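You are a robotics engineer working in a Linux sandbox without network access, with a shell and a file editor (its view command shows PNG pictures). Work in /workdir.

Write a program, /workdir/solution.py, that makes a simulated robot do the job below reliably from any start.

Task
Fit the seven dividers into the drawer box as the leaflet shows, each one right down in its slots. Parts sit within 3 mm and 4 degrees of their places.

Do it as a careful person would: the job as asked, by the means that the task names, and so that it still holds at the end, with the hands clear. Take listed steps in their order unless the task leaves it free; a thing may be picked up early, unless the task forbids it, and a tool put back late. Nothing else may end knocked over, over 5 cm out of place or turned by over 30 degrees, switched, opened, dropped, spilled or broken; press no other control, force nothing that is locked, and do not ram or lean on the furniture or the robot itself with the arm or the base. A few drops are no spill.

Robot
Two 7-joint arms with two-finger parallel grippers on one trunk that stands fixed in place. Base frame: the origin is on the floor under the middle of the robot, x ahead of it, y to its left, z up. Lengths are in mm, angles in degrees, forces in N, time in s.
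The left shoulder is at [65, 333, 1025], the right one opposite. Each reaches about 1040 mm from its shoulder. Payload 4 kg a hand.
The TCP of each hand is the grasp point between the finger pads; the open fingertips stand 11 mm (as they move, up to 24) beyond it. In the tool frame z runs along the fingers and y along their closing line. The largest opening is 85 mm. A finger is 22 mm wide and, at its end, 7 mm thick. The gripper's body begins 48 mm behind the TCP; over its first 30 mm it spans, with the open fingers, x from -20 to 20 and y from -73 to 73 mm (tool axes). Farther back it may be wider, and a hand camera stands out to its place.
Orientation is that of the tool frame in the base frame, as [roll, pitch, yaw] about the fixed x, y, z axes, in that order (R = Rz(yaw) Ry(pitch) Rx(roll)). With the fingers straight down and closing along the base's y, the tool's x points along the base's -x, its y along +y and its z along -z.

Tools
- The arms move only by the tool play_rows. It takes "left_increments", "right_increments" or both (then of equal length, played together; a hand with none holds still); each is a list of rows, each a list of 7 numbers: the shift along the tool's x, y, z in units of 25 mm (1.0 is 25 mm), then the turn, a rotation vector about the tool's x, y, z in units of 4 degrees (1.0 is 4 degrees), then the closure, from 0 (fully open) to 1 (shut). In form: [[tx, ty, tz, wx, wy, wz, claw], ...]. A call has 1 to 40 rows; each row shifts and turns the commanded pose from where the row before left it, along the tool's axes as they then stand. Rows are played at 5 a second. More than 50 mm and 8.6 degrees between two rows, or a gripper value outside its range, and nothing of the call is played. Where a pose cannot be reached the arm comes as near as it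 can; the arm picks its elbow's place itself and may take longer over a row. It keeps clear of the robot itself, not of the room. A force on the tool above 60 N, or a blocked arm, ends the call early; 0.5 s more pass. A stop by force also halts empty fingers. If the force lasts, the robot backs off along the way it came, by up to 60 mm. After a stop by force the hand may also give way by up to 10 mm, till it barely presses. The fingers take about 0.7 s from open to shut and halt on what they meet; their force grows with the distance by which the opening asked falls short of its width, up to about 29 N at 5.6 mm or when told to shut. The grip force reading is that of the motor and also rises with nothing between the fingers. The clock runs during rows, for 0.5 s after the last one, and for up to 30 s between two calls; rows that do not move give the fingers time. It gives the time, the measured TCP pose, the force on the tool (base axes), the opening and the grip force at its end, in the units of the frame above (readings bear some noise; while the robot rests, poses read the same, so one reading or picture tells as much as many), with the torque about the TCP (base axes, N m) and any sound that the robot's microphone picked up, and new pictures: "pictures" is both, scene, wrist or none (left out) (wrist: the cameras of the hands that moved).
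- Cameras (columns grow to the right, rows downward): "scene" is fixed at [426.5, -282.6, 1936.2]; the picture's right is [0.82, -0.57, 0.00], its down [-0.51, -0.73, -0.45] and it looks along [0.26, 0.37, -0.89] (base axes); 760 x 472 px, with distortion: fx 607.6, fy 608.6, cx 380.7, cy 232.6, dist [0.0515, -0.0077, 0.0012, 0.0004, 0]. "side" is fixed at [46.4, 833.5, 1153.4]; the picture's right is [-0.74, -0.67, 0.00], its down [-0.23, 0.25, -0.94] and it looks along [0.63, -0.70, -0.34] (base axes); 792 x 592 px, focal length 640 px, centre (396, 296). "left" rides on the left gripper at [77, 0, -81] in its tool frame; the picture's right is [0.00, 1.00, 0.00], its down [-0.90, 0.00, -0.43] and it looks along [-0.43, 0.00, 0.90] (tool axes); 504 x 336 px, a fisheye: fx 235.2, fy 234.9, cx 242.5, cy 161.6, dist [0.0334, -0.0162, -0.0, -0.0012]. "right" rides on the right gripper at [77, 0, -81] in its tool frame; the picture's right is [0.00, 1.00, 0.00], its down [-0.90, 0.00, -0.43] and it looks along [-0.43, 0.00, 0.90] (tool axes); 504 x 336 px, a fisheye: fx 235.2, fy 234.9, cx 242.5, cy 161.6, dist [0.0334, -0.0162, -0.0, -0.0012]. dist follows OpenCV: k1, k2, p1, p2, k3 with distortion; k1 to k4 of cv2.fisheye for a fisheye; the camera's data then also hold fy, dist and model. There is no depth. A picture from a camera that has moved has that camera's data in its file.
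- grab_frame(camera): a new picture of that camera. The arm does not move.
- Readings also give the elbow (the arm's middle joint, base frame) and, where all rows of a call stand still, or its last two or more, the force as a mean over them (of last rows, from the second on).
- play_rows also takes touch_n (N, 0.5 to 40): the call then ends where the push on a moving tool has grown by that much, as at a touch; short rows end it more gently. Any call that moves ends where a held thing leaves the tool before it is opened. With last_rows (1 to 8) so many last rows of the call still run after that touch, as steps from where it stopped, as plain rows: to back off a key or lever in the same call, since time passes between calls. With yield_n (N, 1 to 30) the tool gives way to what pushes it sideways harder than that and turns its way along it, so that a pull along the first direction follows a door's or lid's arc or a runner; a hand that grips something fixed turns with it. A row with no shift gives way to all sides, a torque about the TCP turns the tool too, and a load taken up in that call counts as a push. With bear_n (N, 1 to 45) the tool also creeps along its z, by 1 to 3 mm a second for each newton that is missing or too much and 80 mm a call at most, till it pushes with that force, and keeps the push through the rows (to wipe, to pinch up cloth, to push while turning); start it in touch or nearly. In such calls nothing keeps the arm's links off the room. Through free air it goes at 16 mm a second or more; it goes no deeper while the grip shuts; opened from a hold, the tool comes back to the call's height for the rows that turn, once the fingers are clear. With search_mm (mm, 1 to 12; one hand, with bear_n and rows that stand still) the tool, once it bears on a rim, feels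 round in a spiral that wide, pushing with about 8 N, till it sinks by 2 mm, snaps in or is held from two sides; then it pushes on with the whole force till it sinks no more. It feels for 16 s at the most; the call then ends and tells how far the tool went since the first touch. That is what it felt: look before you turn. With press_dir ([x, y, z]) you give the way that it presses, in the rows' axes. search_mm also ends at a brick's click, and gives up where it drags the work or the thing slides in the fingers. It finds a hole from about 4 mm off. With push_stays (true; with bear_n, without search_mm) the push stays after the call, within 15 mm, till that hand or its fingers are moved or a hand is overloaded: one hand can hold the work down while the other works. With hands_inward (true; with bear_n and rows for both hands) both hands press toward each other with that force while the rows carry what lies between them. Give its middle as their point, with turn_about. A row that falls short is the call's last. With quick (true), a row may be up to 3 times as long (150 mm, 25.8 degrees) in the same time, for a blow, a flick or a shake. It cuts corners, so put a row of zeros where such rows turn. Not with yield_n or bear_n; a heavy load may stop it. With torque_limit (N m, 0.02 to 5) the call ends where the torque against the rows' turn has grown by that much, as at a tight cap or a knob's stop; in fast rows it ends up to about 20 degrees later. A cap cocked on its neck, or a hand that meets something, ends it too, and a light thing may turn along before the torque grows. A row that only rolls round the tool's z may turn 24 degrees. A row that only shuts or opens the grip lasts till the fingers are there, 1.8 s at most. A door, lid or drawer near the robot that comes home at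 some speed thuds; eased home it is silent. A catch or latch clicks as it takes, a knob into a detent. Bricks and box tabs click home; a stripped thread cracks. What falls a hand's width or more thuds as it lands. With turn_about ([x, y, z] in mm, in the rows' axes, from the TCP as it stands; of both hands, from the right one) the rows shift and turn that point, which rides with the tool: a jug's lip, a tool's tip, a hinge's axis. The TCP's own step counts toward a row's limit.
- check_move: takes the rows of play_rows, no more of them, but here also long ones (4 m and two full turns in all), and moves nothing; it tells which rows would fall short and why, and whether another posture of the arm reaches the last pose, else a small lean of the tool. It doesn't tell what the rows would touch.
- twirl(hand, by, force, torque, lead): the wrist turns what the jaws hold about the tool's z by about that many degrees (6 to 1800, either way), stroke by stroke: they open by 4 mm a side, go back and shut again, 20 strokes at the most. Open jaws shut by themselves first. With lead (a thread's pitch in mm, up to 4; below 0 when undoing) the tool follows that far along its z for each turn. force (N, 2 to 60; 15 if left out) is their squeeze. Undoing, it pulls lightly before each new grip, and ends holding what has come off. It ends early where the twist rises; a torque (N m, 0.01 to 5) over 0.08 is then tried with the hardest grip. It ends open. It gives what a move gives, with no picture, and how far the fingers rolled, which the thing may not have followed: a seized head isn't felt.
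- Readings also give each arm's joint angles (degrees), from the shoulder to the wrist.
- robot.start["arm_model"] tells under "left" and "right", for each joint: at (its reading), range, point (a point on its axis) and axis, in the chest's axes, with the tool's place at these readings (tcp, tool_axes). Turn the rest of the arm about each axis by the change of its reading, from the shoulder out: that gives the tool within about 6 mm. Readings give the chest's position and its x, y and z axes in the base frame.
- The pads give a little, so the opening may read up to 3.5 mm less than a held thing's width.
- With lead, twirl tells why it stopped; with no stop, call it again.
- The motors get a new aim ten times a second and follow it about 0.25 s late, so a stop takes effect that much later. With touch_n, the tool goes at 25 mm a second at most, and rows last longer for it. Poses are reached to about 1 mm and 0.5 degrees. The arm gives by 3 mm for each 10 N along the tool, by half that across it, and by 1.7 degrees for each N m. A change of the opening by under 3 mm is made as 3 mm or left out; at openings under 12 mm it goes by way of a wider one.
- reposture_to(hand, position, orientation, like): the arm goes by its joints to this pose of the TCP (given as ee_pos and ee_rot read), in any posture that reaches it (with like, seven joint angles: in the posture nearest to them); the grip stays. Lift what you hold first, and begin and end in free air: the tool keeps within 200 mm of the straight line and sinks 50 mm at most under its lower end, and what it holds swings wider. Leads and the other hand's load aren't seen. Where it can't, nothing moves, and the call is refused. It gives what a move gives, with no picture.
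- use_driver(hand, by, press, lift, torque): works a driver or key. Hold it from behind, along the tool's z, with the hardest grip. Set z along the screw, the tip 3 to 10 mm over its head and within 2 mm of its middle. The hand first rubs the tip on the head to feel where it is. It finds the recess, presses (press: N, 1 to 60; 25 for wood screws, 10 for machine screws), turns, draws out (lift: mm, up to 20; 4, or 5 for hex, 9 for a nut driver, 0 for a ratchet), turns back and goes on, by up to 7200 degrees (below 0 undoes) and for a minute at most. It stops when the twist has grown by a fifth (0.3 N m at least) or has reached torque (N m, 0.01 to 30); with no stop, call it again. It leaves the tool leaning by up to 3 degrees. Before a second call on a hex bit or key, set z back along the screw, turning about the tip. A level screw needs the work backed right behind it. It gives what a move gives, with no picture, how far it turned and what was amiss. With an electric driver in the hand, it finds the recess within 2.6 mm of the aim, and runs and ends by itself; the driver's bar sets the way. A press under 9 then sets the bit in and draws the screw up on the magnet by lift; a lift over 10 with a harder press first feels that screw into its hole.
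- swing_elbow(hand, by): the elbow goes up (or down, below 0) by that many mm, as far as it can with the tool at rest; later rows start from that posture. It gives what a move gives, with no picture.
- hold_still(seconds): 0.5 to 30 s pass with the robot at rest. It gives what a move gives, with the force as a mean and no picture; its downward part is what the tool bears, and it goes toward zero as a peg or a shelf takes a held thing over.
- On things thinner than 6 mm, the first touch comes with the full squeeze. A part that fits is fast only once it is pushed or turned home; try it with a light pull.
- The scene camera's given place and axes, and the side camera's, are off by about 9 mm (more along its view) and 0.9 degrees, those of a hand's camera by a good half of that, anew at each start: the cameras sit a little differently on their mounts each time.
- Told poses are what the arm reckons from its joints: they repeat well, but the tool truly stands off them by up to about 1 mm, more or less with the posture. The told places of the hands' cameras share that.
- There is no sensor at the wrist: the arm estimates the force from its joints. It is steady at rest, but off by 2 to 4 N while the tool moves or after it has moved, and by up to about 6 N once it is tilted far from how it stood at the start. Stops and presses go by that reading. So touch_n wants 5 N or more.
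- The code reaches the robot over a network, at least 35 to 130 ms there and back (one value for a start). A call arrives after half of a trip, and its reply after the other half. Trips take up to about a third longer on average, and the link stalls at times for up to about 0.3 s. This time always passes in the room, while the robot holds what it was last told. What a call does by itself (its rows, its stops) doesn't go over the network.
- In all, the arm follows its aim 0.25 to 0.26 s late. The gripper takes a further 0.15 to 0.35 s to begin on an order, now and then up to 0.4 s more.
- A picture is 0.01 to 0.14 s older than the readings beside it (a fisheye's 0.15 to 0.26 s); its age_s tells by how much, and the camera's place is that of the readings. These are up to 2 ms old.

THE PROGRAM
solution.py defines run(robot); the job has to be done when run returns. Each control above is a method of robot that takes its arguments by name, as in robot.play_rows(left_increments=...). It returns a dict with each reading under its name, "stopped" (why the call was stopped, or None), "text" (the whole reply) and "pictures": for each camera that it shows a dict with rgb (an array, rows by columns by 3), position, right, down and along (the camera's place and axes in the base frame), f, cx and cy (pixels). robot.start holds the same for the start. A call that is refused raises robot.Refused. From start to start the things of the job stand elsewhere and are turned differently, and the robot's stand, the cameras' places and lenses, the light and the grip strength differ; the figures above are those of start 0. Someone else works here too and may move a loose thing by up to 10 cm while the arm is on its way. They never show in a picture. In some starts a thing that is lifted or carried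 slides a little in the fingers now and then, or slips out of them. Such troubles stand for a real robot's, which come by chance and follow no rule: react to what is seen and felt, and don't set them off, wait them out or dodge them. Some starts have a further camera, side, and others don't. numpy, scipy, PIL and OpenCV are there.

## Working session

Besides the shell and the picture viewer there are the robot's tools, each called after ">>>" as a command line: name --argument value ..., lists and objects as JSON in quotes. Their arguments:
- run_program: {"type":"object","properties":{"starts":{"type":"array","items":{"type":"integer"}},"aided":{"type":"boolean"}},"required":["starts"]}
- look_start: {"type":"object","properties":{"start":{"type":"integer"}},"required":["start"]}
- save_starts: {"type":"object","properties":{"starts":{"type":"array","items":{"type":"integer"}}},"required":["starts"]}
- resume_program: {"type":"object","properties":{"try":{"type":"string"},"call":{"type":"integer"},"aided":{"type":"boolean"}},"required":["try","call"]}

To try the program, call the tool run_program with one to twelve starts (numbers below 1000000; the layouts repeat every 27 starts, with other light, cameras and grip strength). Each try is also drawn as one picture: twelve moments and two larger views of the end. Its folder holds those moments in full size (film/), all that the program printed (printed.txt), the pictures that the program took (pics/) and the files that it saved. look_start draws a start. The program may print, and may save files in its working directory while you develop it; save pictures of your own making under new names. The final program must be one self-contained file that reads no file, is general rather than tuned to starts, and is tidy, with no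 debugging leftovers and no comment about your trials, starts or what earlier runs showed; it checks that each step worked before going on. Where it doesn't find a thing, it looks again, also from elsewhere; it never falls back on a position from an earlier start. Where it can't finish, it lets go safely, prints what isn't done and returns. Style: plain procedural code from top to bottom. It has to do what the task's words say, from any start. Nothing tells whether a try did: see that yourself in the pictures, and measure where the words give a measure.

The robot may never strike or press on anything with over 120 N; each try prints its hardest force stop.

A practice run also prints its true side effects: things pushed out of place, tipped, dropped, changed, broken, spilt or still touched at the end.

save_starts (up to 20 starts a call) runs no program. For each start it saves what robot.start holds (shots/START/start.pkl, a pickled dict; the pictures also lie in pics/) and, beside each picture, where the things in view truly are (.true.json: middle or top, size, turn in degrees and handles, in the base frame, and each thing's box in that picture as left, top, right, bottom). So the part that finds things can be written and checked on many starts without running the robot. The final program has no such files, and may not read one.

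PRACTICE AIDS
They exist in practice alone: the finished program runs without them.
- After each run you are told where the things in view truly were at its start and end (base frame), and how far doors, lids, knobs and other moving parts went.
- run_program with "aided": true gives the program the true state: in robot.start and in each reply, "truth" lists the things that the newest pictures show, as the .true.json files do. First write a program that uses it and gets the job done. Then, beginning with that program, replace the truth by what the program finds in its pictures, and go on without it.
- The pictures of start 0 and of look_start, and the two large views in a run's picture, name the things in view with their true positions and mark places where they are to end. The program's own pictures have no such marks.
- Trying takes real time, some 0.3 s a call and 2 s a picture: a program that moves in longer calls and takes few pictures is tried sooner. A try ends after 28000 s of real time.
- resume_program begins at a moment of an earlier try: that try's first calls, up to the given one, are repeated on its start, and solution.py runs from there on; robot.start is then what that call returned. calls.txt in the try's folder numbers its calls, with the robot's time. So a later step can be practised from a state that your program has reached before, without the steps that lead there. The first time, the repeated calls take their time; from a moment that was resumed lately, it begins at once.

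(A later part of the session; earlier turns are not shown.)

```bash
cd /workdir && wc -l main.py && sed -n 1,420p main.py
```

```text
1439 main.py
"""Fit the seven dividers into the drawer box, in the order of the leaflet.

Everything is found in the hand camera's pictures, by fitting block models to edges.
Lengths are in mm, angles in degrees; a pose is a 4 x 4 matrix.
"""
from functools import cache
from itertools import product

import cv2
import numpy as np
from numpy.linalg import inv, norm
from scipy import ndimage, sparse
from scipy.optimize import least_squares
from scipy.sparse.csgraph import dijkstra
from scipy.spatial.transform import Rotation


# ---------------------------------------------------------------- poses

def frame(p=(0, 0, 0), rx=0, ry=0, rz=0):
    T = np.eye(4)
    T[:3, :3] = Rotation.from_euler("xyz", [rx, ry, rz], degrees=True).as_matrix()
    T[:3, 3] = p
    return T


def twist(v):
    T = np.eye(4)
    T[:3, :3] = cv2.Rodrigues(np.radians(v[3:]))[0]
    T[:3, 3] = v[:3]
    return T


def untwist(T):
    return np.r_[T[:3, 3], Rotation.from_matrix(T[:3, :3]).as_rotvec(degrees=True)]


def apply(T, points):
    return np.asarray(points, float) @ T[:3, :3].T + T[:3, 3]


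def unit(v):
    return v / (norm(v, axis=-1, keepdims=True) + 1e-12)


def raised(T, by):
    return frame((0, 0, by)) @ T


def heading(T):
    return np.degrees(np.arctan2(T[1, 0], T[0, 0]))


def hand_pose(p, yaw, tilt):
    """Fingers down, leaning by tilt toward yaw, with the camera on that side."""
    return frame(p, rz=yaw) @ frame(ry=-tilt) @ frame(rx=180)


# ---------------------------------------------------------------- the things, as blocks

TABLE = 720.0
THICK, HEIGHT = 6.0, 47.0
RIM, FLOOR = 56.0, 6.0
SLOT, FLARE = 6.6, 10.0
WRIST = 309.5
MOUNT = frame((76.9, 0, -81.2), ry=-25.5) @ frame(rz=90)
FLIPS = [frame(), frame(rz=180), frame(rx=180), frame(ry=180)]
CARRY = TABLE + 155
SURE = 0.62
SIDE = {"left": 1, "right": -1}
OTHER = {"left": "right", "right": "left"}


def paint(top, x_faces, y_faces=None):
    return np.log([x_faces, y_faces or x_faces, top])


GREY, PALE, WALL, GROOVE = (165, 160, 148), (250, 222, 165), (205, 162, 95), (135, 100, 55)
WOODS = {"light": paint((215, 165, 90), (195, 145, 68), (170, 122, 48)), "dark": paint((135, 90, 68), (110, 72, 52), (88, 56, 36))}
GREEN = paint((48, 76, 72), (36, 46, 36))
COMB = paint((135, 122, 105), (105, 95, 80))
BLIND = np.full((3, 3), np.nan)

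# The box's x runs to the knob. A divider's x runs along it, and its origin is its middle.
# name, wood, length, notches, notches up?, seat (x, y, turn), where the fingers fit, holder, slot
LEAFLET = [
    ("light long divider", "light", 309, (-115, -75, -15, 45), True, (0, 30, 0), 12, 0, 0),
    ("dark long divider", "dark", 309, (-115, -75, 45, 100), True, (0, -45, 0), 0, 0, -42),
    ("first cross divider", "light", 229, (-45, 30), False, (-75, 0, 90), -7.5, 1, 63),
    ("second cross divider", "light", 229, (-45, 30), False, (45, 0, 90), -7.5, 1, -21),
    ("bridge divider", "light", 105, (-37.5, 37.5), False, (-115, -7.5, 90), 0, 0, 42),
    ("light short divider", "light", 99, (-35,), False, (-15, 65, 90), 4, 1, 21),
    ("dark short divider", "dark", 84, (27.5,), False, (100, -72.5, 90), -4, 1, -63),
]


def shape(blocks, step=3.0):
    """Blocks (x range, y range, z range, paint), with points strung along their edges."""
    limits = np.sort(np.array([b[:3] for b in blocks], float), axis=2)
    points, ways = [], []
    for block in limits:
        for a in range(3):
            n = max(1, int(np.ptp(block[a]) / step))
            for i, j in ((0, 0), (0, 1), (1, 0), (1, 1)):
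                P = np.zeros((n, 3))
                P[:, a] = block[a, 0] + (np.arange(n) + 0.5) / n * np.ptp(block[a])
                P[:, (a + 1) % 3], P[:, (a + 2) % 3] = block[(a + 1) % 3, i], block[(a + 2) % 3, j]
                points.append(P)
                ways.append(np.tile(np.eye(3)[a], (n, 1)))
    return dict(limits=limits, paint=np.array([b[3] for b in blocks]), points=np.vstack(points), ways=np.vstack(ways))


def spans(half, gaps, width):
    cuts = [-half] + [g + s * width / 2 for g in sorted(gaps) for s in (-1, 1)] + [half]
    return list(zip(cuts[::2], cuts[1::2]))


def box_shape():
    wall, lining, tall = paint(PALE, WALL), paint(PALE, GROOVE), (FLOOR, RIM)
    blocks = [((-162, 162), (-122, 122), (0, FLOOR), paint(WALL, WALL)),
              ((162, 180), (-135, 135), (0, 80), GREEN), ((180, 206), (-17, 17), (23, 57), BLIND)]
    for s, grooves in ((1, (-75, -15, 45)), (-1, (-75, 45, 100))):
        blocks += [((-162, 162), (s * 116, s * 122), tall, wall), ((-150, 150), (s * 115, s * 116), tall, lining),
                   ((s * 156, s * 162), (-116, 116), tall, wall), ((s * 155, s * 156), (-110, 110), tall, lining)]
        blocks += [((s * 150, s * 156), (t * 110, t * 116), tall, wall) for t in (1, -1)]
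        for z, width in (((FLOOR, RIM - 2.5), SLOT), ((RIM - 2.5, RIM), FLARE)):
            blocks += [(x, (s * 110, s * 115), z, paint(PALE, GROOVE, WALL)) for x in spans(150, grooves, width)]
            blocks += [((s * 150, s * 155), y, z, paint(PALE, WALL, GROOVE)) for y in spans(110, (-45, 30), width)]
    return shape(blocks)


def divider_shape(wood, length, notches, up):
    y, edge = (-THICK / 2, THICK / 2), HEIGHT / 2 if up else -HEIGHT / 2
    layers = ((-1, -0.92, 2, ()), (-0.92, 0, 0, ()), (0, 0.92, 0, notches), (0.92, 1, 2, notches))
    return shape([(x, y, (a * edge, b * edge), WOODS[wood]) for a, b, chamfer, gaps in layers
                  for x in spans(length / 2 - chamfer, gaps, SLOT + 1.5 * chamfer)], 1.5)


def holder_shape(slots):
    half = max(slots) + 21
    combs = [((-35, 35), y, (12, 26), COMB) for y in spans(half, slots, 11)]
    combs += [((-35, 35), (y - 5.5, y + 5.5), (12, 20), COMB - 0.8) for y in slots]
    return shape([((-60, 60), (-half, half), (0, 12), COMB)] + combs)


@cache
def hand_shape(width):
    w, tip = width / 2, fingertips(width)
    blocks = [((-39, 39), (-45, 45), (-400, -61), BLIND), ((-58, 98), (-24, 24), (-125, -68), BLIND)]
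    for s in (1, -1):
        blocks += [((-11.5, 11.5), (s * w, s * (w + 8)), (tip - 18, tip), BLIND),
                   ((-12.5, 12.5), (s * w, s * (w + 15)), (tip - 42, tip - 18), BLIND),
                   ((-21, 21), (s * (0.6 * w + 2), s * (w + 32)), (-62, tip - 42), BLIND),
                   ((-15, 15), (s * 30, s * 72), (-70, -38), BLIND)]
    return shape(blocks, 5)


def fingertips(width):
    """How far the fingertips stand beyond the TCP."""
    return 24.5 - 13 * (width / 85) ** 2.5


# What the program knows. A thing has a shape and a pose T on its carrier "on":
# another thing, a hand's name, or None for the base frame.
S = {}


def set_up(robot):
    S.clear()
    S.update(robot=robot, reply=robot.start, closure={"left": 0.0, "right": 0.0}, shoulder={}, parts=[], calibrated=False, surveyed=False)
    S["aim"] = {hand: tool_pose(hand) for hand in ("left", "right")}
    S["eye"] = {hand: dict(T=MOUNT, on=hand) for hand in ("left", "right")}
    for hand in ("left", "right"):
        joints = np.array(robot.start["arm_model"][hand]["point"]) + robot.start["chest position"]
        S["shoulder"][hand] = np.r_[joints[0, :2], joints[1, 2]]
        S["reach"] = norm(joints[3] - joints[1]) + norm(joints[5] - joints[3])
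    S["box"] = dict(shape=box_shape(), T=None, on=None)
    S["holders"] = [dict(shape=holder_shape([row[8] for row in LEAFLET if row[7] == k]), T=None, on=None) for k in (0, 1)]
    for name, wood, length, notches, up, (x, y, turn), spot, holder, slot in LEAFLET:
        S["parts"].append(dict(name=name, wood=wood, length=length, notches=notches, up=up, spot=spot,
                               shape=divider_shape(wood, length, notches, up),
                               seat=frame((x, y, FLOOR + HEIGHT / 2), rz=turn),
                               T=frame((0, slot, 12 + HEIGHT / 2)), on=S["holders"][holder], holder=S["holders"][holder], slot=slot))


def where(thing, shot=None):
    """A thing's pose in the base frame, now or at the time of a shot; None if not known."""
    on = thing["on"]
    if thing["T"] is None or on is None:
        return thing["T"]
    if isinstance(on, str):
        return (shot["hands"][on]["T"] if shot else tool_pose(on)) @ thing["T"]
    below = where(on, shot)
    return None if below is None else below @ thing["T"]


def carried_by(thing):
    return [p for p in S["parts"] if p["on"] is thing]


def in_holder(part):
    return any(part["on"] is holder for holder in S["holders"])


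def lose(part):
    """Forget where the divider is, but for a hint where to look."""
    part["last seen"], part["T"], part["on"] = where(part), None, None


# ---------------------------------------------------------------- moving

def tool_pose(hand="left"):
    return frame(S["reply"][hand + "_ee_pos"], *S["reply"][hand + "_ee_rot"])


def opening(hand="left"):
    return S["reply"][hand + "_gripper_width"]


def slack(T, hand="left"):
    """How far the poses stay inside the arm's reach and the wrist's range of turn."""
    wrist = T[..., :3, 3] - WRIST * T[..., :3, 2] - S["shoulder"][hand]
    yaw = np.degrees(np.arctan2(T[..., 1, 0] + T[..., 0, 1], T[..., 0, 0] - T[..., 1, 1]))
    turn = np.maximum(np.abs(yaw), np.abs(yaw - np.degrees(np.arctan2(wrist[..., 1], wrist[..., 0]))) - 15)
    return np.minimum(S["reach"] - norm(wrist, axis=-1), 2 * (140 - turn))


def attitude(T, near=0.0):
    angles = Rotation.from_matrix((T @ frame(rx=180))[:3, :3]).as_euler("ZXY", degrees=True)
    angles[0] = (angles[0] - near + 180) % 360 - 180 + near
    return angles


def play(poses, hand="left", rest=2, picture=False, **options):
    """Run through the poses. False if the call was stopped or the hand did not get there."""
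    T, rows = S["aim"][hand], []
    for P in list(poses) + [poses[-1] if poses else T] * rest:
        step, T = untwist(inv(T) @ P), P
        rows.append([*(step[:3] / 25).tolist(), *(step[3:] / 4).tolist(), float(S["closure"][hand])])
    for i in range(0, len(rows), 40):
        wanted = {"pictures": "wrist"} if picture and i + 40 >= len(rows) else {}
        S["reply"] = S["robot"].play_rows(**{hand + "_increments": rows[i:i + 40]}, **wanted, **options)
        if S["reply"]["stopped"]:
            break
    lag = untwist(inv(T) @ tool_pose(hand))
    failed = bool(S["reply"]["stopped"]) or norm(lag[:3]) > 8 or norm(lag[3:]) > 3
    S["aim"][hand] = T @ twist(lag * (1.0 if failed else 0.2 if norm(lag[:3]) < 1.5 else 0.0))
    return not failed


def move(goal, hand="left", step=35, **options):
    """Ease to the goal: straight if it is a mere shift, else with the wrist on a line and turning within its range."""
    start = S["aim"][hand]
    change = untwist(inv(start) @ goal)
    if norm(change[3:]) < 5:
        return play([start @ twist(s * change) for s in eased(max(norm(change[:3]) / step, norm(change[3:]) / 3))], hand, **options)
    twisted = -SIDE[hand] * S["reply"][hand + "_joint angles"][6]
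    a, b, poses = attitude(start, twisted), attitude(goal), []
    wrist_a, wrist_b = (T[:3, 3] - WRIST * T[:3, 2] for T in (start, goal))
    for s in eased(max(norm(change[:3]) / step, norm(wrist_b - wrist_a) / step, norm(b - a) / 6)):
        T = np.eye(4)
        T[:3, :3] = Rotation.from_euler("ZXY", a + s * (b - a), degrees=True).as_matrix() * [1, -1, -1]
        T[:3, 3] = wrist_a + s * (wrist_b - wrist_a) + WRIST * T[:3, 2]
        T[2, 3] = start[2, 3] + s * (goal[2, 3] - start[2, 3])
        poses.append(T)
    return play(poses, hand, **options)


def eased(steps):
    s = np.linspace(0, 1, int(1.5 * steps) + 2)[1:]
    return s * s * (3 - 2 * s)


def pose_at(joints, hand):
    """Where the tool is at these joint angles."""
    model, T = S["robot"].start["arm_model"][hand], frame(S["robot"].start["chest position"])
    for angle, at, point, axis in zip(joints, model["at"], model["point"], model["axis"]):
        turn = twist(np.r_[0, 0, 0, np.multiply(axis, angle - at)])
        turn[:3, 3] = point - turn[:3, :3] @ point
        T = T @ turn
    return T @ np.r_[np.c_[np.transpose(model["tool_axes"]), model["tcp"]], [(0, 0, 0, 1)]]


def joints_for(goal, hand):
    """Joint angles for the pose, or as near as may be, with the elbow up and the wrist not flipped."""
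    easy, limits = np.array([0, 30, 0, 90, 0, 40, 0]), np.transpose(S["robot"].start["arm_model"][hand]["range"])

    def misfit(joints):
        return np.r_[untwist(inv(goal) @ pose_at(joints, hand)) * [1, 1, 1, 5, 5, 5], (joints - easy) * [1, 1, 1, 1, 2, 1, 0.5] / 20]

    return least_squares(misfit, easy, bounds=limits + [[4], [-4]], max_nfev=60).x


def reposture(goal, hand):
    """Go by the joints, so high and so near that the hand and its load don't swing into anything."""
    load = np.vstack([hand_shape(85)["points"]] + [apply(p["T"], p["shape"]["points"]) for p in S["parts"] if p["on"] == hand])
    way = np.linspace(S["reply"][hand + "_joint angles"], joints_for(goal, hand), 12)
    swept = np.array([apply(pose_at(joints, hand), load) for joints in way])
    up = frame((0, 0, max(TABLE + 105 - swept[..., 2].min(), 0)))
    back = frame((min(swept[[0, -1], :, 0].max() + 60 - swept[..., 0].max(), 0), 0, 0))
    for shift in (up, back):
        if shift[:3, 3].any() and not move(shift @ S["aim"][hand], hand, 20, rest=0) and S["reply"]["stopped"]:
            return False
    start, end = S["reply"][hand + "_joint angles"], joints_for(back @ up @ goal, hand)
    for joints in np.linspace(start, end, int(np.abs(end - start)[:6].max() / 50) + 2)[1:]:
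        T = pose_at(joints, hand)
        angles = Rotation.from_matrix(T[:3, :3]).as_euler("xyz", degrees=True)
        try:
            S["reply"] = S["robot"].reposture_to(hand=hand, position=T[:3, 3].tolist(), orientation=angles.tolist(), like=joints.tolist())
        except S["robot"].Refused:
            return False
        S["aim"][hand] = tool_pose(hand)
        if S["reply"]["stopped"]:
            return False
    return move(goal, hand, rest=0)


def travel(goal, hand="left", **options):
    """Go up clear of everything on the table, across, and down to the goal; by the joints where the wrist is askew."""
    start, over = S["aim"][hand], raised(goal, max(CARRY - goal[2, 3], 0))
    if abs(S["reply"][hand + "_joint angles"][4]) > 60 or max(abs(start[2, 1]), abs(goal[2, 1])) > 0.5:
        across = reposture(over, hand)
    else:
        across = start[2, 3] > CARRY - 3 or move(raised(start, CARRY - start[2, 3]), hand, 15, rest=0)
        across = across and move(over, hand, rest=0) or not S["reply"]["stopped"] and reposture(over, hand)
    return across and move(goal, hand, **options)


def grip(width, hand="left"):
    S["closure"][hand] = 1 - width / 85
    play([], hand, rest=3)
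    return opening(hand)


def park(hand):
    """Bring the hand to its side, out of the other one's way."""
    parked = hand_pose((420, SIDE[hand] * 480, TABLE + 280), -SIDE[hand] * 20, 25)
    if np.abs(untwist(inv(parked) @ tool_pose(hand))).max() > 5 and not reposture(parked, hand):
        travel(parked, hand)


# ---------------------------------------------------------------- fitting models to pictures

def take_shot(camera="left"):
    picture = S["reply"].get("pictures", {}).get(camera) or S["robot"].grab_frame(camera=camera)["pictures"][camera]
    hands = {h: dict(T=tool_pose(h), on=None, shape=hand_shape(opening(h))) for h in ("left", "right")}
    light = ((picture["rgb"] / 255.0) ** 1.6).astype(np.float32)
    return dict(picture=picture, light=light, hands=hands, camera=camera, eye=S["eye"][camera])


def look_from(pose, hand="left"):
    travel(pose, hand, picture=True)
    return take_shot(hand)


def pixels(picture, q):
    """Project points that are given in the camera's frame."""
    d = picture.get("dist", np.zeros(5))
    if picture.get("model") == "fisheye":
        r = np.hypot(q[:, 0], q[:, 1]) + 1e-9
        t = np.arctan2(r, q[:, 2])
        k = t * (1 + d[0] * t ** 2 + d[1] * t ** 4 + d[2] * t ** 6 + d[3] * t ** 8) / r
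        x, y = q[:, 0] * k, q[:, 1] * k
    else:
        x, y = np.clip(q[:, :2] / np.maximum(q[:, 2:], 1e-3), -1.2, 1.2).T
        r2 = x * x + y * y
        k = 1 + d[0] * r2 + d[1] * r2 ** 2 + d[4] * r2 ** 3
        x, y = x * k + 2 * d[2] * x * y + d[3] * (r2 + 2 * x * x), y * k + d[2] * (r2 + 2 * y * y) + 2 * d[3] * x * y
    return np.stack([picture["f"] * x + picture["cx"], picture.get("fy", picture["f"]) * y + picture["cy"]], 1)


def in_picture(picture, uv, margin=4):
    rows, columns = picture["rgb"].shape[:2]
    inside = np.all((uv > margin) & (uv < np.array([columns, rows]) - 1 - margin), axis=1)
    if picture.get("model") == "fisheye":
        inside &= norm(uv - [picture["cx"], picture["cy"]], axis=1) < 1.04 * picture["f"] - margin
    return inside


def sample(image, uv):
    return np.stack([ndimage.map_coordinates(image[..., c], [uv[..., 1], uv[..., 0]], order=1, mode="nearest")
                     for c in range(image.shape[2])], -1)


def seen_from(shot, thing):
    return inv(where(shot["eye"], shot)) @ where(thing, shot)


def scenery(shot, things=None):
    """The hands and the known things as (shape, pose in the camera's frame)."""
    things = [S["box"]] + S["holders"] + S["parts"] if things is None else things
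    return [(t["shape"], seen_from(shot, t)) for t in things + list(shot["hands"].values()) if where(t, shot) is not None]


def cast(rays, scene):
    """Depth and expected colour along rays from the camera."""
    depth, colour = np.full(len(rays), np.inf), np.tile(np.log(GREY), (len(rays), 1))
    for form, T in scene:
        slope = (1 / ((rays @ T[:3, :3]).T + 1e-12)).astype(np.float32)
        limits = (form["limits"] + (T[:3, :3].T @ T[:3, 3])[:, None]).astype(np.float32)
        a, b = limits[:, :, 0].min(0)[:, None] * slope, limits[:, :, 1].max(0)[:, None] * slope
        near = np.nonzero(np.maximum(np.minimum(a, b).max(0), 0) < np.maximum(a, b).min(0))[0]
        if len(near):
            a, b = limits[:, :, :1] * slope[:, near], limits[:, :, 1:] * slope[:, near]
            faces = np.minimum(a, b)
            enter = faces.max(1)
            enter[(enter > np.maximum(a, b).min(1)) | (enter < 0)] = np.inf
            block, n = enter.argmin(0), np.arange(len(near))
            hit = enter[block, n] < depth[near]
            depth[near[hit]] = enter[block, n][hit]
            colour[near[hit]] = form["paint"][block, faces[block, :, n].argmax(1)][hit]
    return depth, colour


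def outline(shot, thing, scene):
    """Points of the thing that should show as edges: with their pixels, normals and steps in colour."""
    picture, form, T = shot["picture"], thing["shape"], seen_from(shot, thing)
    q, way = apply(T, form["points"]), form["ways"] @ T[:3, :3].T
    distance, ray = norm(q, axis=1), unit(q)
    side = np.cross(ray, way)
```

```bash
cd /workdir && sed -n 420,900p main.py
```

```text
    side = np.cross(ray, way)
    thinned = np.arange(len(q)) * 0.618 % 1 < picture["f"] * norm(side, axis=1) / distance
    i = np.nonzero(thinned & (q[:, 2] > 0) & in_picture(picture, pixels(picture, q)))[0]
    side = unit(side) / picture["f"]
    (d1, c1), (d2, c2) = (cast(ray[i] + s * side[i], scene) for s in (-0.02, 0.02))
    keep = (np.abs(c2 - c1).max(1) > 0.1) & (np.abs(np.minimum(d1, d2) - distance[i]) < 1.0)
    i, c1, c2 = i[keep], c1[keep], c2[keep]
    keep = np.ones(len(i), bool)
    for s, colour in ((-2, c1), (2, c2)):
        keep &= np.abs(cast(ray[i] + s * side[i], scene)[1] - colour).max(1) < 0.05
    i = i[keep]
    uv = pixels(picture, q[i])
    normal = unit(pixels(picture, q[i] + 0.1 * way[i]) - uv)[:, ::-1] * [1, -1]
    normal *= np.sign(np.sum(normal * (pixels(picture, ray[i] + side[i]) - uv), 1))[:, None]
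    return form["points"][i], uv, normal, (c2 - c1)[keep]


def stress_hue(colour):
    mean = colour.mean(-1, keepdims=True)
    return mean + 2.5 * (colour - mean)


def edge_votes(shot, uv, normal, step, reach):
    """Along each normal, every half pixel: the offset, how clear an edge of the expected kind is, and its exact place."""
    s, profile = np.arange(-reach - 1.5, reach + 1.6, 0.5), 0
    for k in (-1.2, 0, 1.2):
        grid = ((uv + k * normal[:, ::-1] * [1, -1])[:, None] + s[:, None] * normal[:, None]).astype(np.float32)
        profile = profile + cv2.remap(shot["light"], grid, None, cv2.INTER_CUBIC, borderMode=cv2.BORDER_REPLICATE) / 3
    level = 1.6 * (ndimage.uniform_filter1d(profile, 9, axis=1)[:, 2:-2] + 0.02)
    slope = (profile[:, 4:] + profile[:, 3:-1] - profile[:, 1:-3] - profile[:, :-4]) / 2
    change = stress_hue(slope / level)
    score = np.maximum(np.sum(change * unit(stress_hue(step))[:, None], 2), 0.5 * norm(change, axis=2))
    a, b, c = score[:, :-2], score[:, 1:-1], score[:, 2:]
    peak = (b >= a) & (b > c)
    return peak * np.maximum(b, 0), s[3:-3] + peak * 0.25 * (a - c) / np.minimum(a - 2 * b + c, -1e-6)


def find_edges(shot, uv, normal, step, reach):
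    """Where along each normal the expected step in colour really is, and how clear it is."""
    score, offset = edge_votes(shot, uv, normal, step, reach)
    best = np.arange(len(uv)), np.argmax(score * np.exp(-0.5 * (offset / reach) ** 2), 1)
    at = uv + offset[best][:, None] * normal
    # Overexposed faces look wider than they are.
    glare = [ramp(sample(shot["light"][..., :1], at + s * normal), 0.9, 0.99) for s in (-2.5, 2.5)]
    return at + 0.5 * (glare[1] - glare[0]) * normal, ramp(score[best], 0.04, 0.19)


def sweep(shots, targets, node, spans, reach=30, doubt=1):
    """Try a grid of shifts of the node, given as {coordinate: (range, step)}, and take the one that most edges vote for."""
    axes = [np.arange(-round(r / d), round(r / d) + 1) * d for r, d in spans.values()]
    grid = np.stack(np.meshgrid(*axes, indexing="ij"), -1).reshape(-1, len(axes)).astype(np.float32)
    total, count, kept = np.zeros(len(grid), np.float32), 0, node["T"]
    for shot in shots:
        scene = scenery(shot)
        for thing in targets:
            points, uv, normal, step = outline(shot, thing, scene)
            if not len(points):
                continue
            rates = []
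            for axis in spans:
                node["T"] = kept @ twist(0.1 * np.eye(6)[axis])
                rates.append(10 * np.sum(normal * (pixels(shot["picture"], apply(seen_from(shot, thing), points)) - uv), 1))
            node["T"], rates = kept, np.array(rates, np.float32).T
            votes = ndimage.maximum_filter1d(ramp(edge_votes(shot, uv, normal, step, reach)[0], 0.04, 0.3), 3, axis=1)
            votes = np.pad(ndimage.gaussian_filter1d(votes, 1.0, axis=1), ((0, 0), (1, 1))).astype(np.float32)
            for row, rate in zip(votes, rates):
                total += row.take((grid @ (2 * rate) + (2 * reach + 1.5)).astype(np.int32), mode="clip")
            count += len(points)
    total -= (1e-3 + doubt * (12 + 0.03 * count)) * np.sqrt(norm(grid / [r for r, _ in spans.values()], axis=1))
    node["T"] = kept @ twist(grid[total.argmax()] @ np.eye(6)[list(spans)])


def fit(shots, targets, free, reaches=(5, 3, 2, 1.5)):
    """Shift the free things, given as (thing, spread of its six coordinates), till the targets' edges fit.

    Each target is left with "agree", the share of its edge points that were found where the model has them;
    the result tells whether that share is high over all.
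    """
    free = free + [(shot["hands"][shot["camera"]], (0.3, 0.3, 0.3, 0.08, 0.08, 0.08)) for shot in shots]
    priors = [thing["T"] for thing, _ in free]
    spread = np.concatenate([s for _, s in free]) + 1e-4
    x = np.zeros(len(spread))
    for reach in reaches:
        found = []
        for shot in shots:
            scene = scenery(shot)
            for thing in targets:
                points, uv, normal, step = outline(shot, thing, scene)
                if len(points):
                    found.append((shot, thing, points, normal, *find_edges(shot, uv, normal, step, reach)))
        for _ in range(4):
            H, g, misses = np.diag(1 / spread ** 2), -x / spread ** 2, []
            for shot, thing, points, normal, uv, clear in found:
                T = seen_from(shot, thing)
                q = apply(T, points)
                at = pixels(shot["picture"], q)
                miss, J = np.sum(normal * (at - uv), 1), np.zeros((len(q), len(x)))
                pull = np.stack([np.sum(normal * (pixels(shot["picture"], q + 0.01 * e) - at), 1) for e in np.eye(3)], 1)
                for k, (node, _) in enumerate(free):
                    kept = node["T"]
                    for j in np.nonzero(spread[6 * k:6 * k + 6] > 1e-3)[0]:
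                        node["T"] = priors[k] @ twist(x[6 * k:6 * k + 6] + 0.01 * np.eye(6)[j])
                        change = seen_from(shot, thing) - T
                        if np.abs(change).max() < 1e-9:
                            break
                        J[:, 6 * k + j] = np.sum(pull * apply(change, points), 1) * 1e4
                    node["T"] = kept
                weight = clear / (1 + (miss / (0.3 * reach)) ** 2) / (0.6 * reach) ** 2
                H, g = H + J.T @ (J * weight[:, None]), g - J.T @ (weight * miss)
                misses.append((thing, (clear > 0) & (np.abs(miss) < 0.9)))
            x += np.linalg.solve(H, g)
            for k, (node, _) in enumerate(free):
                node["T"] = priors[k] @ twist(x[6 * k:6 * k + 6])
    for target in targets:
        good = np.concatenate([[]] + [m for thing, m in misses if thing is target])
        target["agree"] = good.sum() / max(len(good), 12)
    return sum(m.sum() for _, m in misses) > SURE * sum(len(m) for _, m in misses)


# ---------------------------------------------------------------- finding things on the table

CELL = 4.0
MATERIALS = ("wood", "light", "dark", "green", "comb")
MAP_X, MAP_Y = np.arange(400, 1120, CELL), np.arange(-400, 850, CELL)


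def ramp(value, low, high):
    return np.clip((value - low) / (high - low), 0, 1)


def tones(shot):
    """Per pixel: brightness, red over green and green over blue, relative to the table top."""
    if "tones" not in shot:
        log = np.log(cv2.GaussianBlur(shot["picture"]["rgb"].astype(np.float32), (0, 0), 0.7) + 4)
        image = np.stack([log[..., 1], log[..., 0] - log[..., 1], log[..., 1] - log[..., 2]], -1)
        grey = image[(np.abs(image[..., 1]) < 0.2) & (np.abs(image[..., 2]) < 0.18) & (image[..., 0] > 4.4)]
        shot["tones"] = image - (np.median(grey, 0) if len(grey) > 500 else [5, 0, 0])
    return shot["tones"]


def from_above(shot, image, z, hidden_by):
    """The image laid onto the level z of the map; NaN where that is out of sight."""
    x, y = np.meshgrid(MAP_X, MAP_Y, indexing="ij")
    q = apply(inv(where(shot["eye"], shot)), np.c_[x.ravel(), y.ravel(), np.full(x.size, z)])
    uv = pixels(shot["picture"], q)
    values = sample(image, uv)
    hidden = cast(unit(q), scenery(shot, hidden_by))[0] < norm(q, axis=1) + 1
    values[hidden | ~in_picture(shot["picture"], uv)] = np.nan
    return values.reshape(x.shape + (-1,))


def colours(shot):
    """How surely each pixel looks like each of the MATERIALS."""
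    bright, red, yellow = np.moveaxis(tones(shot), -1, 0)
    wood = ramp(red + yellow, 0.14, 0.3) * ramp(red - yellow, 0.25, 0.12)
    dark = ramp(red - yellow, -0.12, -0.03) * ramp(bright, -0.1, -0.35)
    green = ramp(red, -0.05, -0.15) * ramp(bright, -0.3, -0.55)
    comb = ramp(bright, -0.35, -0.65) * ramp(red + yellow, 0.45, 0.3)
    return np.stack([wood, wood * (1 - dark), wood * dark, green, comb], -1)


def colour_maps(shots, z, hidden_by):
    """The same for each cell of the map at the level z, from all pictures."""
    layers = np.array([from_above(shot, colours(shot), z, hidden_by) for shot in shots])
    mean = np.nansum(layers, 0) / np.maximum(np.isfinite(layers).sum(0), 1)
    mean[..., 0] = (mean[..., 0] + np.nan_to_num(np.fmin.reduce(layers[..., 0], 0))) / 2
    mean = cv2.GaussianBlur(mean.astype(np.float32), (0, 0), 0.7)
    return dict(zip(MATERIALS, np.moveaxis(mean, -1, 0)))


def line(a, b, step=12):
    return np.linspace(a, b, int(norm(np.subtract(b, a)) / step) + 2)


def ring(x0, x1, half):
    corners = [(x0, -half), (x1, -half), (x1, half), (x0, half), (x0, -half)]
    return np.vstack([line(a, b, 20) for a, b in zip(corners, corners[1:])])


def search(shots, probes, hidden_by=(), near=None):
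    """Best pose on the table for probes (points, height, colour, weight), and its score."""
    maps = {z: colour_maps(shots, TABLE + z, list(hidden_by)) for z in {p[1] for p in probes}}
    padded = {(z, colour): np.pad(maps[z][colour], 60) for _, z, colour, _ in probes}
    allowed = True if near is None else np.hypot(MAP_X[:, None] - near[0], MAP_Y - near[1]) < near[2]
    best, pose = -np.inf, None
    for yaw in range(-180, 180, 3):
        score, turn = np.zeros((len(MAP_X), len(MAP_Y)), np.float32), frame(rz=yaw)[:2, :2]
        for points, z, colour, weight in probes:
            total = np.zeros_like(score)
            for i, j in np.rint(points @ turn.T / CELL).astype(int) + 60:
                total += padded[z, colour][i:i + len(MAP_X), j:j + len(MAP_Y)]
            score += total * (weight / len(points))
        score = np.where(allowed, score, -np.inf)
        if score.max() > best:
            i, j = np.unravel_index(score.argmax(), score.shape)
            best, pose = score.max(), frame((MAP_X[i], MAP_Y[j], TABLE), rz=yaw)
    return pose, best / sum(max(p[3], 0) for p in probes)


def box_probes():
    return [(ring(-156, 156, 116), RIM, "wood", 1), (ring(-172, 172, 132), RIM, "wood", -1),
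            (line((171, -130), (171, 130)), 80, "green", 0.6)]


def holder_probes(holder):
    probes, top = [], 12 + HEIGHT
    for part in carried_by(holder):
        h, y = part["length"] / 2, part["slot"]
        spine = line((4 - h, y), (h - 4, y))
        ends = np.array([(s * (h + d), y) for s in (-1, 1) for d in (8, 16)])
        probes += [(spine, top - 2, part["wood"], 1), (spine, top - 25, "wood", 1), (ends, top - 2, "wood", -0.7),
                   (np.vstack([spine + (0, 16), spine - (0, 16)]), top - 2, "wood", -1)]
    half = holder["shape"]["limits"][0, 1, 1]
    return probes + [(ring(-25, 25, half - 8), 26, "comb", 1)]


def check_direction(part, shots, flips):
    """Flip the model if the notches show where they would then be. True if it was right as it was."""
    kept, contrast = part["T"], []
    for flip in flips:
        steps = [0.0]
        for shot in shots:
            T, scene = seen_from(shot, part) @ flip, scenery(shot)
            face = np.sign(inv(T)[1, 3]) * THICK / 2
            heights = (12, 17, 21) if part["up"] else (-3, -6, -12, -18)
            q = [apply(T, [(x + dx, face, z) for x in part["notches"] for z in heights]) for dx in (-8, 0, 8)]
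            uv = [pixels(shot["picture"], p) for p in q]
            shown = in_picture(shot["picture"], uv[1])
            for p in q:
                shown &= cast(unit(p), scene)[0] > norm(p, axis=1) - 1
            a, b, c = (sample(tones(shot), u[shown]) * [1, 2, 2] for u in uv)
            steps += list(np.minimum(norm(b - a, axis=1), norm(b - c, axis=1)))
        contrast.append(np.mean(steps))
    if max(contrast) > 3 * contrast[0] + 0.1 > 0.1:
        part["T"] = kept @ flips[np.argmax(contrast)]
    return part["T"] is kept


def fit_box(shots):
    box = S["box"]
    sweep(shots, [box], box, {0: (15, 1), 1: (15, 1), 5: (5, 0.4)})
    return fit(shots, [box], [(box, (5, 5, 0.3, 0.03, 0.03, 2))], (3, 2, 1.5))


def find_box(shots):
    """Fit the box where it is thought to be, or else search the whole table for it."""
    if S["box"]["T"] is not None and fit_box(shots):
        return True
    S["box"]["T"] = search(shots, box_probes())[0]
    return fit_box(shots)


def fit_holder(holder, shots):
    things = [holder] + carried_by(holder)
    sweep(shots, things, holder, {0: (15, 1), 1: (12, 0.75), 5: (5, 0.4)})
    for part in things[1:]:
        sweep(shots, [part], part, {0: (45, 1)}, reach=60)
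    return fit(shots, things, [(holder, (1, 2, 0.2, 0, 0, 1))] + [(p, (3, 0.3, 0, 1, 0, 0.3)) for p in things[1:]], (3, 2, 1.5))


def overview(shift=0):
    """Three pictures from high up that cover the part of the table within reach."""
    y = S["shoulder"]["left"][1]
    return [look_from(hand_pose((x + shift, y + dy, TABLE + 280), 0, 35)) for x, dy in ((690, -100), (690, 170), (640, -380))]


def calibrate(first):
    """Learn how the cameras sit on the hands, from pictures of the box from several sides."""
    box, eye, shots = S["box"], S["eye"]["left"], [first]
    free = [(box, (10, 10, 2, 0.1, 0.1, 2)), (eye, (5, 5, 5, 0.6, 0.6, 0.6))]
    for dx, dy, yaw, tilt in ((40, 0, 0, 35), (-60, 30, 90, 20), (-30, 0, 0, 5), (-60, -30, -90, 20)):
        shots.append(look_from(within_reach(hand_pose(box["T"][:3, 3] + (dx, dy, 180), yaw, tilt))))
        fit(shots, [box], free, (12, 8, 5, 3))
    if not fit(shots, [box], free, (3, 2, 1.5)):
        return False
    park("left")
    free, shots = [(S["eye"]["right"], (5, 5, 5, 0.6, 0.6, 0.6))], []
    for yaw, tilt, back in ((50, 42, 130), (25, 66, 230), (80, 66, 230)):
        view = hand_pose(box["T"][:3, 3] + (0, 0, 85), yaw, tilt) @ frame((-10, 0, -back))
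        shots.append(look_from(within_reach(view, "right"), "right"))
        fit(shots, [box], free, (12, 8, 5, 3))
    park("right")
    return fit(shots, [box], free, (3, 2, 1.5))


def survey():
    """Find the box, the holders with their dividers, and the free room on the table."""
    box, holders = S["box"], [h for h in S["holders"] if carried_by(h)]
    for shift, least in ((0, SURE), (-60, SURE), (40, 0.25)):
        shots = overview(shift)
        for holder in holders:
            holder["T"] = None
        if not S["calibrated"]:
            S["eye"]["left"]["T"] = S["eye"]["right"]["T"] = MOUNT
            box["T"] = search(shots, box_probes())[0]
            fit(shots, [box], [(box, (15, 15, 0.3, 0.03, 0.03, 3))], (10, 8, 5, 3))
            S["calibrated"] = calibrate(shots[0])
        if not S["calibrated"] or not find_box(shots):
            continue
        found = True
        for holder in sorted(holders, key=lambda h: -sum(p["length"] for p in carried_by(h))):
            known = [box] + [p for p in S["parts"] if where(p) is not None]
            holder["T"] = search(shots, holder_probes(holder), known)[0]
            close = [look_from(pose) for pose in holder_views(holder)]
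            found &= fit_holder(holder, close) and all(part["agree"] > least for part in carried_by(holder))
            for part in carried_by(holder):
                check_direction(part, close[1:], FLIPS[:2])
        if found:
            map_table(shots)
            S["surveyed"] = True
            return True
    return False


def within_reach(pose, hand="left"):
    while slack(pose, hand) < 30 and norm(S["shoulder"][hand][:2] - pose[:2, 3]) > 300:
        pose[:2, 3] += 10 * unit(S["shoulder"][hand][:2] - pose[:2, 3])
    return pose


def holder_views(holder):
    """One view along the dividers and one of their faces."""
    along = (heading(holder["T"]) + 90) % 180 - 90
    across = along + np.copysign(90, holder["T"][1, 3] - S["shoulder"]["left"][1])
    place = holder["T"][:3, 3]
    return [within_reach(hand_pose(place + (0, 0, 170), along, 33)),
            within_reach(hand_pose(apply(frame(place, rz=across), (-125, 0, 135)), np.clip(across, -80, 80), 40))]


def map_table(shots):
    """Keep, for each cell, the distance to the table's edge and to whatever else stands on it."""
    known, plain, busy = [S["box"]] + S["holders"] + S["parts"], False, False
    for shot in shots:
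        image = tones(shot)
        ink = cv2.morphologyEx(image[..., 0].astype(np.float32), cv2.MORPH_BLACKHAT, np.ones((5, 5), np.uint8))
        odd = (np.hypot(image[..., 1], image[..., 2]) > 0.22) | (image[..., 0] < -1.0) | (ink > 0.25)
        cells = from_above(shot, odd[..., None].astype(float), TABLE, known)[..., 0]
        sure = ~ndimage.binary_dilation(np.isnan(cells), iterations=3)
        plain, busy = plain | (cells < 0.1), busy | (sure & (cells > 0.5))
    labels, _ = ndimage.label(ndimage.binary_opening(plain, iterations=3))
    sizes = np.bincount(labels.ravel())
    cells = np.argwhere((labels > 0) & (sizes[labels] > 0.15 * sizes[1:].max()))
    top = cv2.fillConvexPoly(np.zeros(plain.shape, np.uint8), cv2.convexHull(cells[:, ::-1].astype(np.int32)), 1)
    S["edge"] = CELL * ndimage.distance_transform_edt(top)
    busy = ndimage.binary_opening(busy & (S["edge"] > 20), np.ones((2, 2)))
    S["clutter"] = CELL * ndimage.distance_transform_edt(~busy) - 32


# ---------------------------------------------------------------- bringing the box within reach

def grasps(part):
    """Ways to take the divider by its faces from above: (pose in its frame, how awkward it is)."""
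    ways = []
    for side in (1, -1):
        for tilt in range(0, 46, 5):
            spot = (part["spot"] - side * 11 * np.sin(np.radians(tilt)), 0, HEIGHT / 2 - 5 + tilt / 8)
            ways.append((hand_pose(spot, 90 - 90 * side, tilt), abs(tilt - 25) / 10 + max(tilt - 30, 0) ** 2 / 40))
    return ways


def strain(room):
    return np.where(room < 12, 1000 + 12 - room, np.maximum(45 - room, 0) ** 2 / 100)


def grasp_costs(part, boxes):
    """Cost of each grasp for each pose of the box; over 1000 where the arm cannot do it."""
    costs, lift = [], frame((0, 0, CARRY - TABLE - 55))
    for grasp, awkward in grasps(part):
        seat = part["seat"] @ grasp
        cost = awkward + strain(np.minimum(slack(boxes @ seat), slack(boxes @ (lift @ seat))))
        if in_holder(part):
            cost = cost + strain(min(slack(where(part) @ grasp), slack(lift @ where(part) @ grasp))) / 2
        costs.append(cost)
    return np.array(costs)


def look_up(field, points):
    i = np.clip(np.rint((points[..., 0] - MAP_X[0]) / CELL).astype(int), 0, len(MAP_X) - 1)
    j = np.clip(np.rint((points[..., 1] - MAP_Y[0]) / CELL).astype(int), 0, len(MAP_Y) - 1)
    return field[i, j]


def room_round(things):
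    """For each cell, the distance to the nearest of the things that lie on the table; below 0 inside."""
    taken = np.zeros((len(MAP_X), len(MAP_Y)), bool)
    for thing in things:
        if where(thing) is not None and not isinstance(thing["on"], str):
            points = apply(where(thing), thing["shape"]["points"])
            cells = np.rint((points[:, 1::-1] - [MAP_Y[0], MAP_X[0]]) / CELL).astype(np.int32)
            taken |= cv2.fillConvexPoly(np.zeros(taken.shape, np.uint8), cv2.convexHull(cells), 1) > 0
    return CELL * (ndimage.distance_transform_edt(~taken) - ndimage.distance_transform_edt(taken))


def free_room():
    """For each cell, the distance to the nearest thing other than the box."""
    return np.minimum(S["clutter"], room_round(S["holders"] + [p for p in S["parts"] if p["on"] is not S["box"]]))


def box_clearance(boxes, room):
    corners = [(162, 135), (162, -135), (206, 0)]
    rim = np.vstack([ring(-162, 162, 122), line((180, -135), (180, 135)), corners])
    return np.min([look_up(room, boxes[:, :2, :2] @ point + boxes[:, :2, 3]) for point in rim], 0)


def plan_box(parts):
    """Poses that slide the box, clear of other things, to where these dividers can all be fitted."""
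    steps = np.arange(-200, 101, 10), np.arange(-120, 121, 10), np.arange(0, 360, 5)
    dx, dy, turn = (g.ravel() for g in np.meshgrid(*steps, indexing="ij"))
    boxes = np.tile(np.eye(4), (len(dx), 1, 1))
    boxes[:, :3, :3] = Rotation.from_euler("z", (heading(S["box"]["T"]) + turn)[:, None], degrees=True).as_matrix()
    boxes[:, :3, 3] = S["box"]["T"][:3, 3] + np.c_[dx, dy, 0 * dx]
    clearance = box_clearance(boxes, free_room())
    support = look_up(S["edge"], boxes[:, :2, 3])
    toll = 1 + np.maximum(30 - clearance, 0) ** 2 / 30 + np.maximum(120 - support, 0) ** 2 / 100
    toll += 300 * (clearance < 4) + 1e4 * (support < 75)
    index = np.arange(len(dx)).reshape([len(s) for s in steps])
    links = []
    for way in np.ndindex(3, 3, 3):
        way = np.array(way) - 1
        if tuple(way) > (0, 0, 0):
            a, b = index.ravel(), np.roll(index, -way, (0, 1, 2)).ravel()
            inside = (np.abs(dx[a] - dx[b]) < 11) & (np.abs(dy[a] - dy[b]) < 11)
            links.append((a[inside], b[inside], (norm(way * [10, 10, 14]) * (toll[a] + toll[b]) / 2)[inside]))
    a, b, length = (np.concatenate(column) for column in zip(*links))
    start = np.nonzero((dx == 0) & (dy == 0) & (turn == 0))[0][0]
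    graph = sparse.csr_matrix((length, (a, b)), (len(dx), len(dx)))
    effort, before = dijkstra(graph, directed=False, indices=start, return_predecessors=True)
    cost = effort / 60 + 2 * (effort > 0) + np.maximum(35 - clearance, 0) / 5 + np.maximum(150 - support, 0) / 4
    for part in parts:
        cost += grasp_costs(part, boxes).min(0)
        if part["on"] is None:
            cost += 2 * np.maximum(60 - box_clearance(boxes, room_round([part])), 0)
    path = [cost.argmin()]
    while path[-1] != start:
        path.append(before[path[-1]])
    path = np.array(path[::-1])
    track = np.c_[dx[path], dy[path], np.unwrap(turn[path], period=360)].astype(float)
    track[1:-1] = (track[:-2] + track[1:-1] + track[2:]) / 3
    return [frame((x, y, 0)) @ S["box"]["T"] @ frame(rz=t) for x, y, t in track]


def wall_grasps():
    """Ways to pinch a wall of the box between its slots: (pose in the box's frame, thickness)."""
    spots = [(x, y, RIM, 0, 12) for x in (-45, 15, 72, -115) for y in (116, -116)]
    spots += [(-156, y, RIM, 90, 12) for y in (-7, 70, -78)] + [(171, y, 88, 90, 18) for y in (45, -45)]
    return [(frame((x, y, z), rz=along + flip) @ hand_pose((-11 * np.sin(np.radians(tilt)), 0, tilt / 5 - 12), 0, tilt), thick)
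            for x, y, z, along, thick in spots for flip in (0, 180) for tilt in (10, 20, 30)]


def drag_box(path):
    """Pinch a wall and slide the box along the path, as far as this hold reaches and the box follows."""
    box, room, choices = S["box"], free_room(), []
    for grasp, thick in wall_grasps():
        poses = np.array(path) @ grasp
        fine = np.minimum(slack(poses), look_up(room, poses[:, :2, 3]) - 15)
        fine[0] = min(fine[0], slack(raised(poses[0], CARRY - poses[0, 2, 3])), look_up(room, poses[0, :2, 3]) - 30)
        count = np.argmin(np.r_[fine > 12, False])
        if count > 1:
            choices.append((count + min(fine[:count].min(), 40) / 20 - norm(grasp[:2, 3]) / 30, count, grasp, thick))
    if not choices:
        return False
    _, count, grasp, thick = max(choices, key=lambda c: c[0])
    S["closure"]["left"] = 1 - (thick + 20) / 85
    before = box["T"]
    if not fit_box([look_from(raised(before @ grasp, 75))]) or box_gap(before) > 6:
        return False
    held, done = move(box["T"] @ grasp, step=8, touch_n=12) and abs(grip(0) - thick) < 4, 1
    # Taking some of the box's weight lets it turn with less twist on the fingers.
    held = held and move(raised(S["aim"]["left"], 4), step=4, rest=0)
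    while held and done < count:
        leg = path[done:min(done + 3, count)]
        poses = [raised(a @ twist(s * untwist(inv(a) @ b)) @ grasp, 4) for a, b in zip(path[done - 1:], leg) for s in (1 / 3, 2 / 3, 1)]
        held = play(poses, touch_n=25) and abs(opening() - thick) < 2.5
        box["T"], done = flat(tool_pose() @ inv(grasp), box["T"][2, 3]), done + len(leg)
    move(flat(box["T"], box["T"][2, 3]) @ grasp if done > 1 else tool_pose(), step=4, rest=0)
    grip(thick + 20)
    move(raised(S["aim"]["left"], 50), step=15, rest=0)
    return find_box([look_from(box_view())])


def flat(T, z):
```

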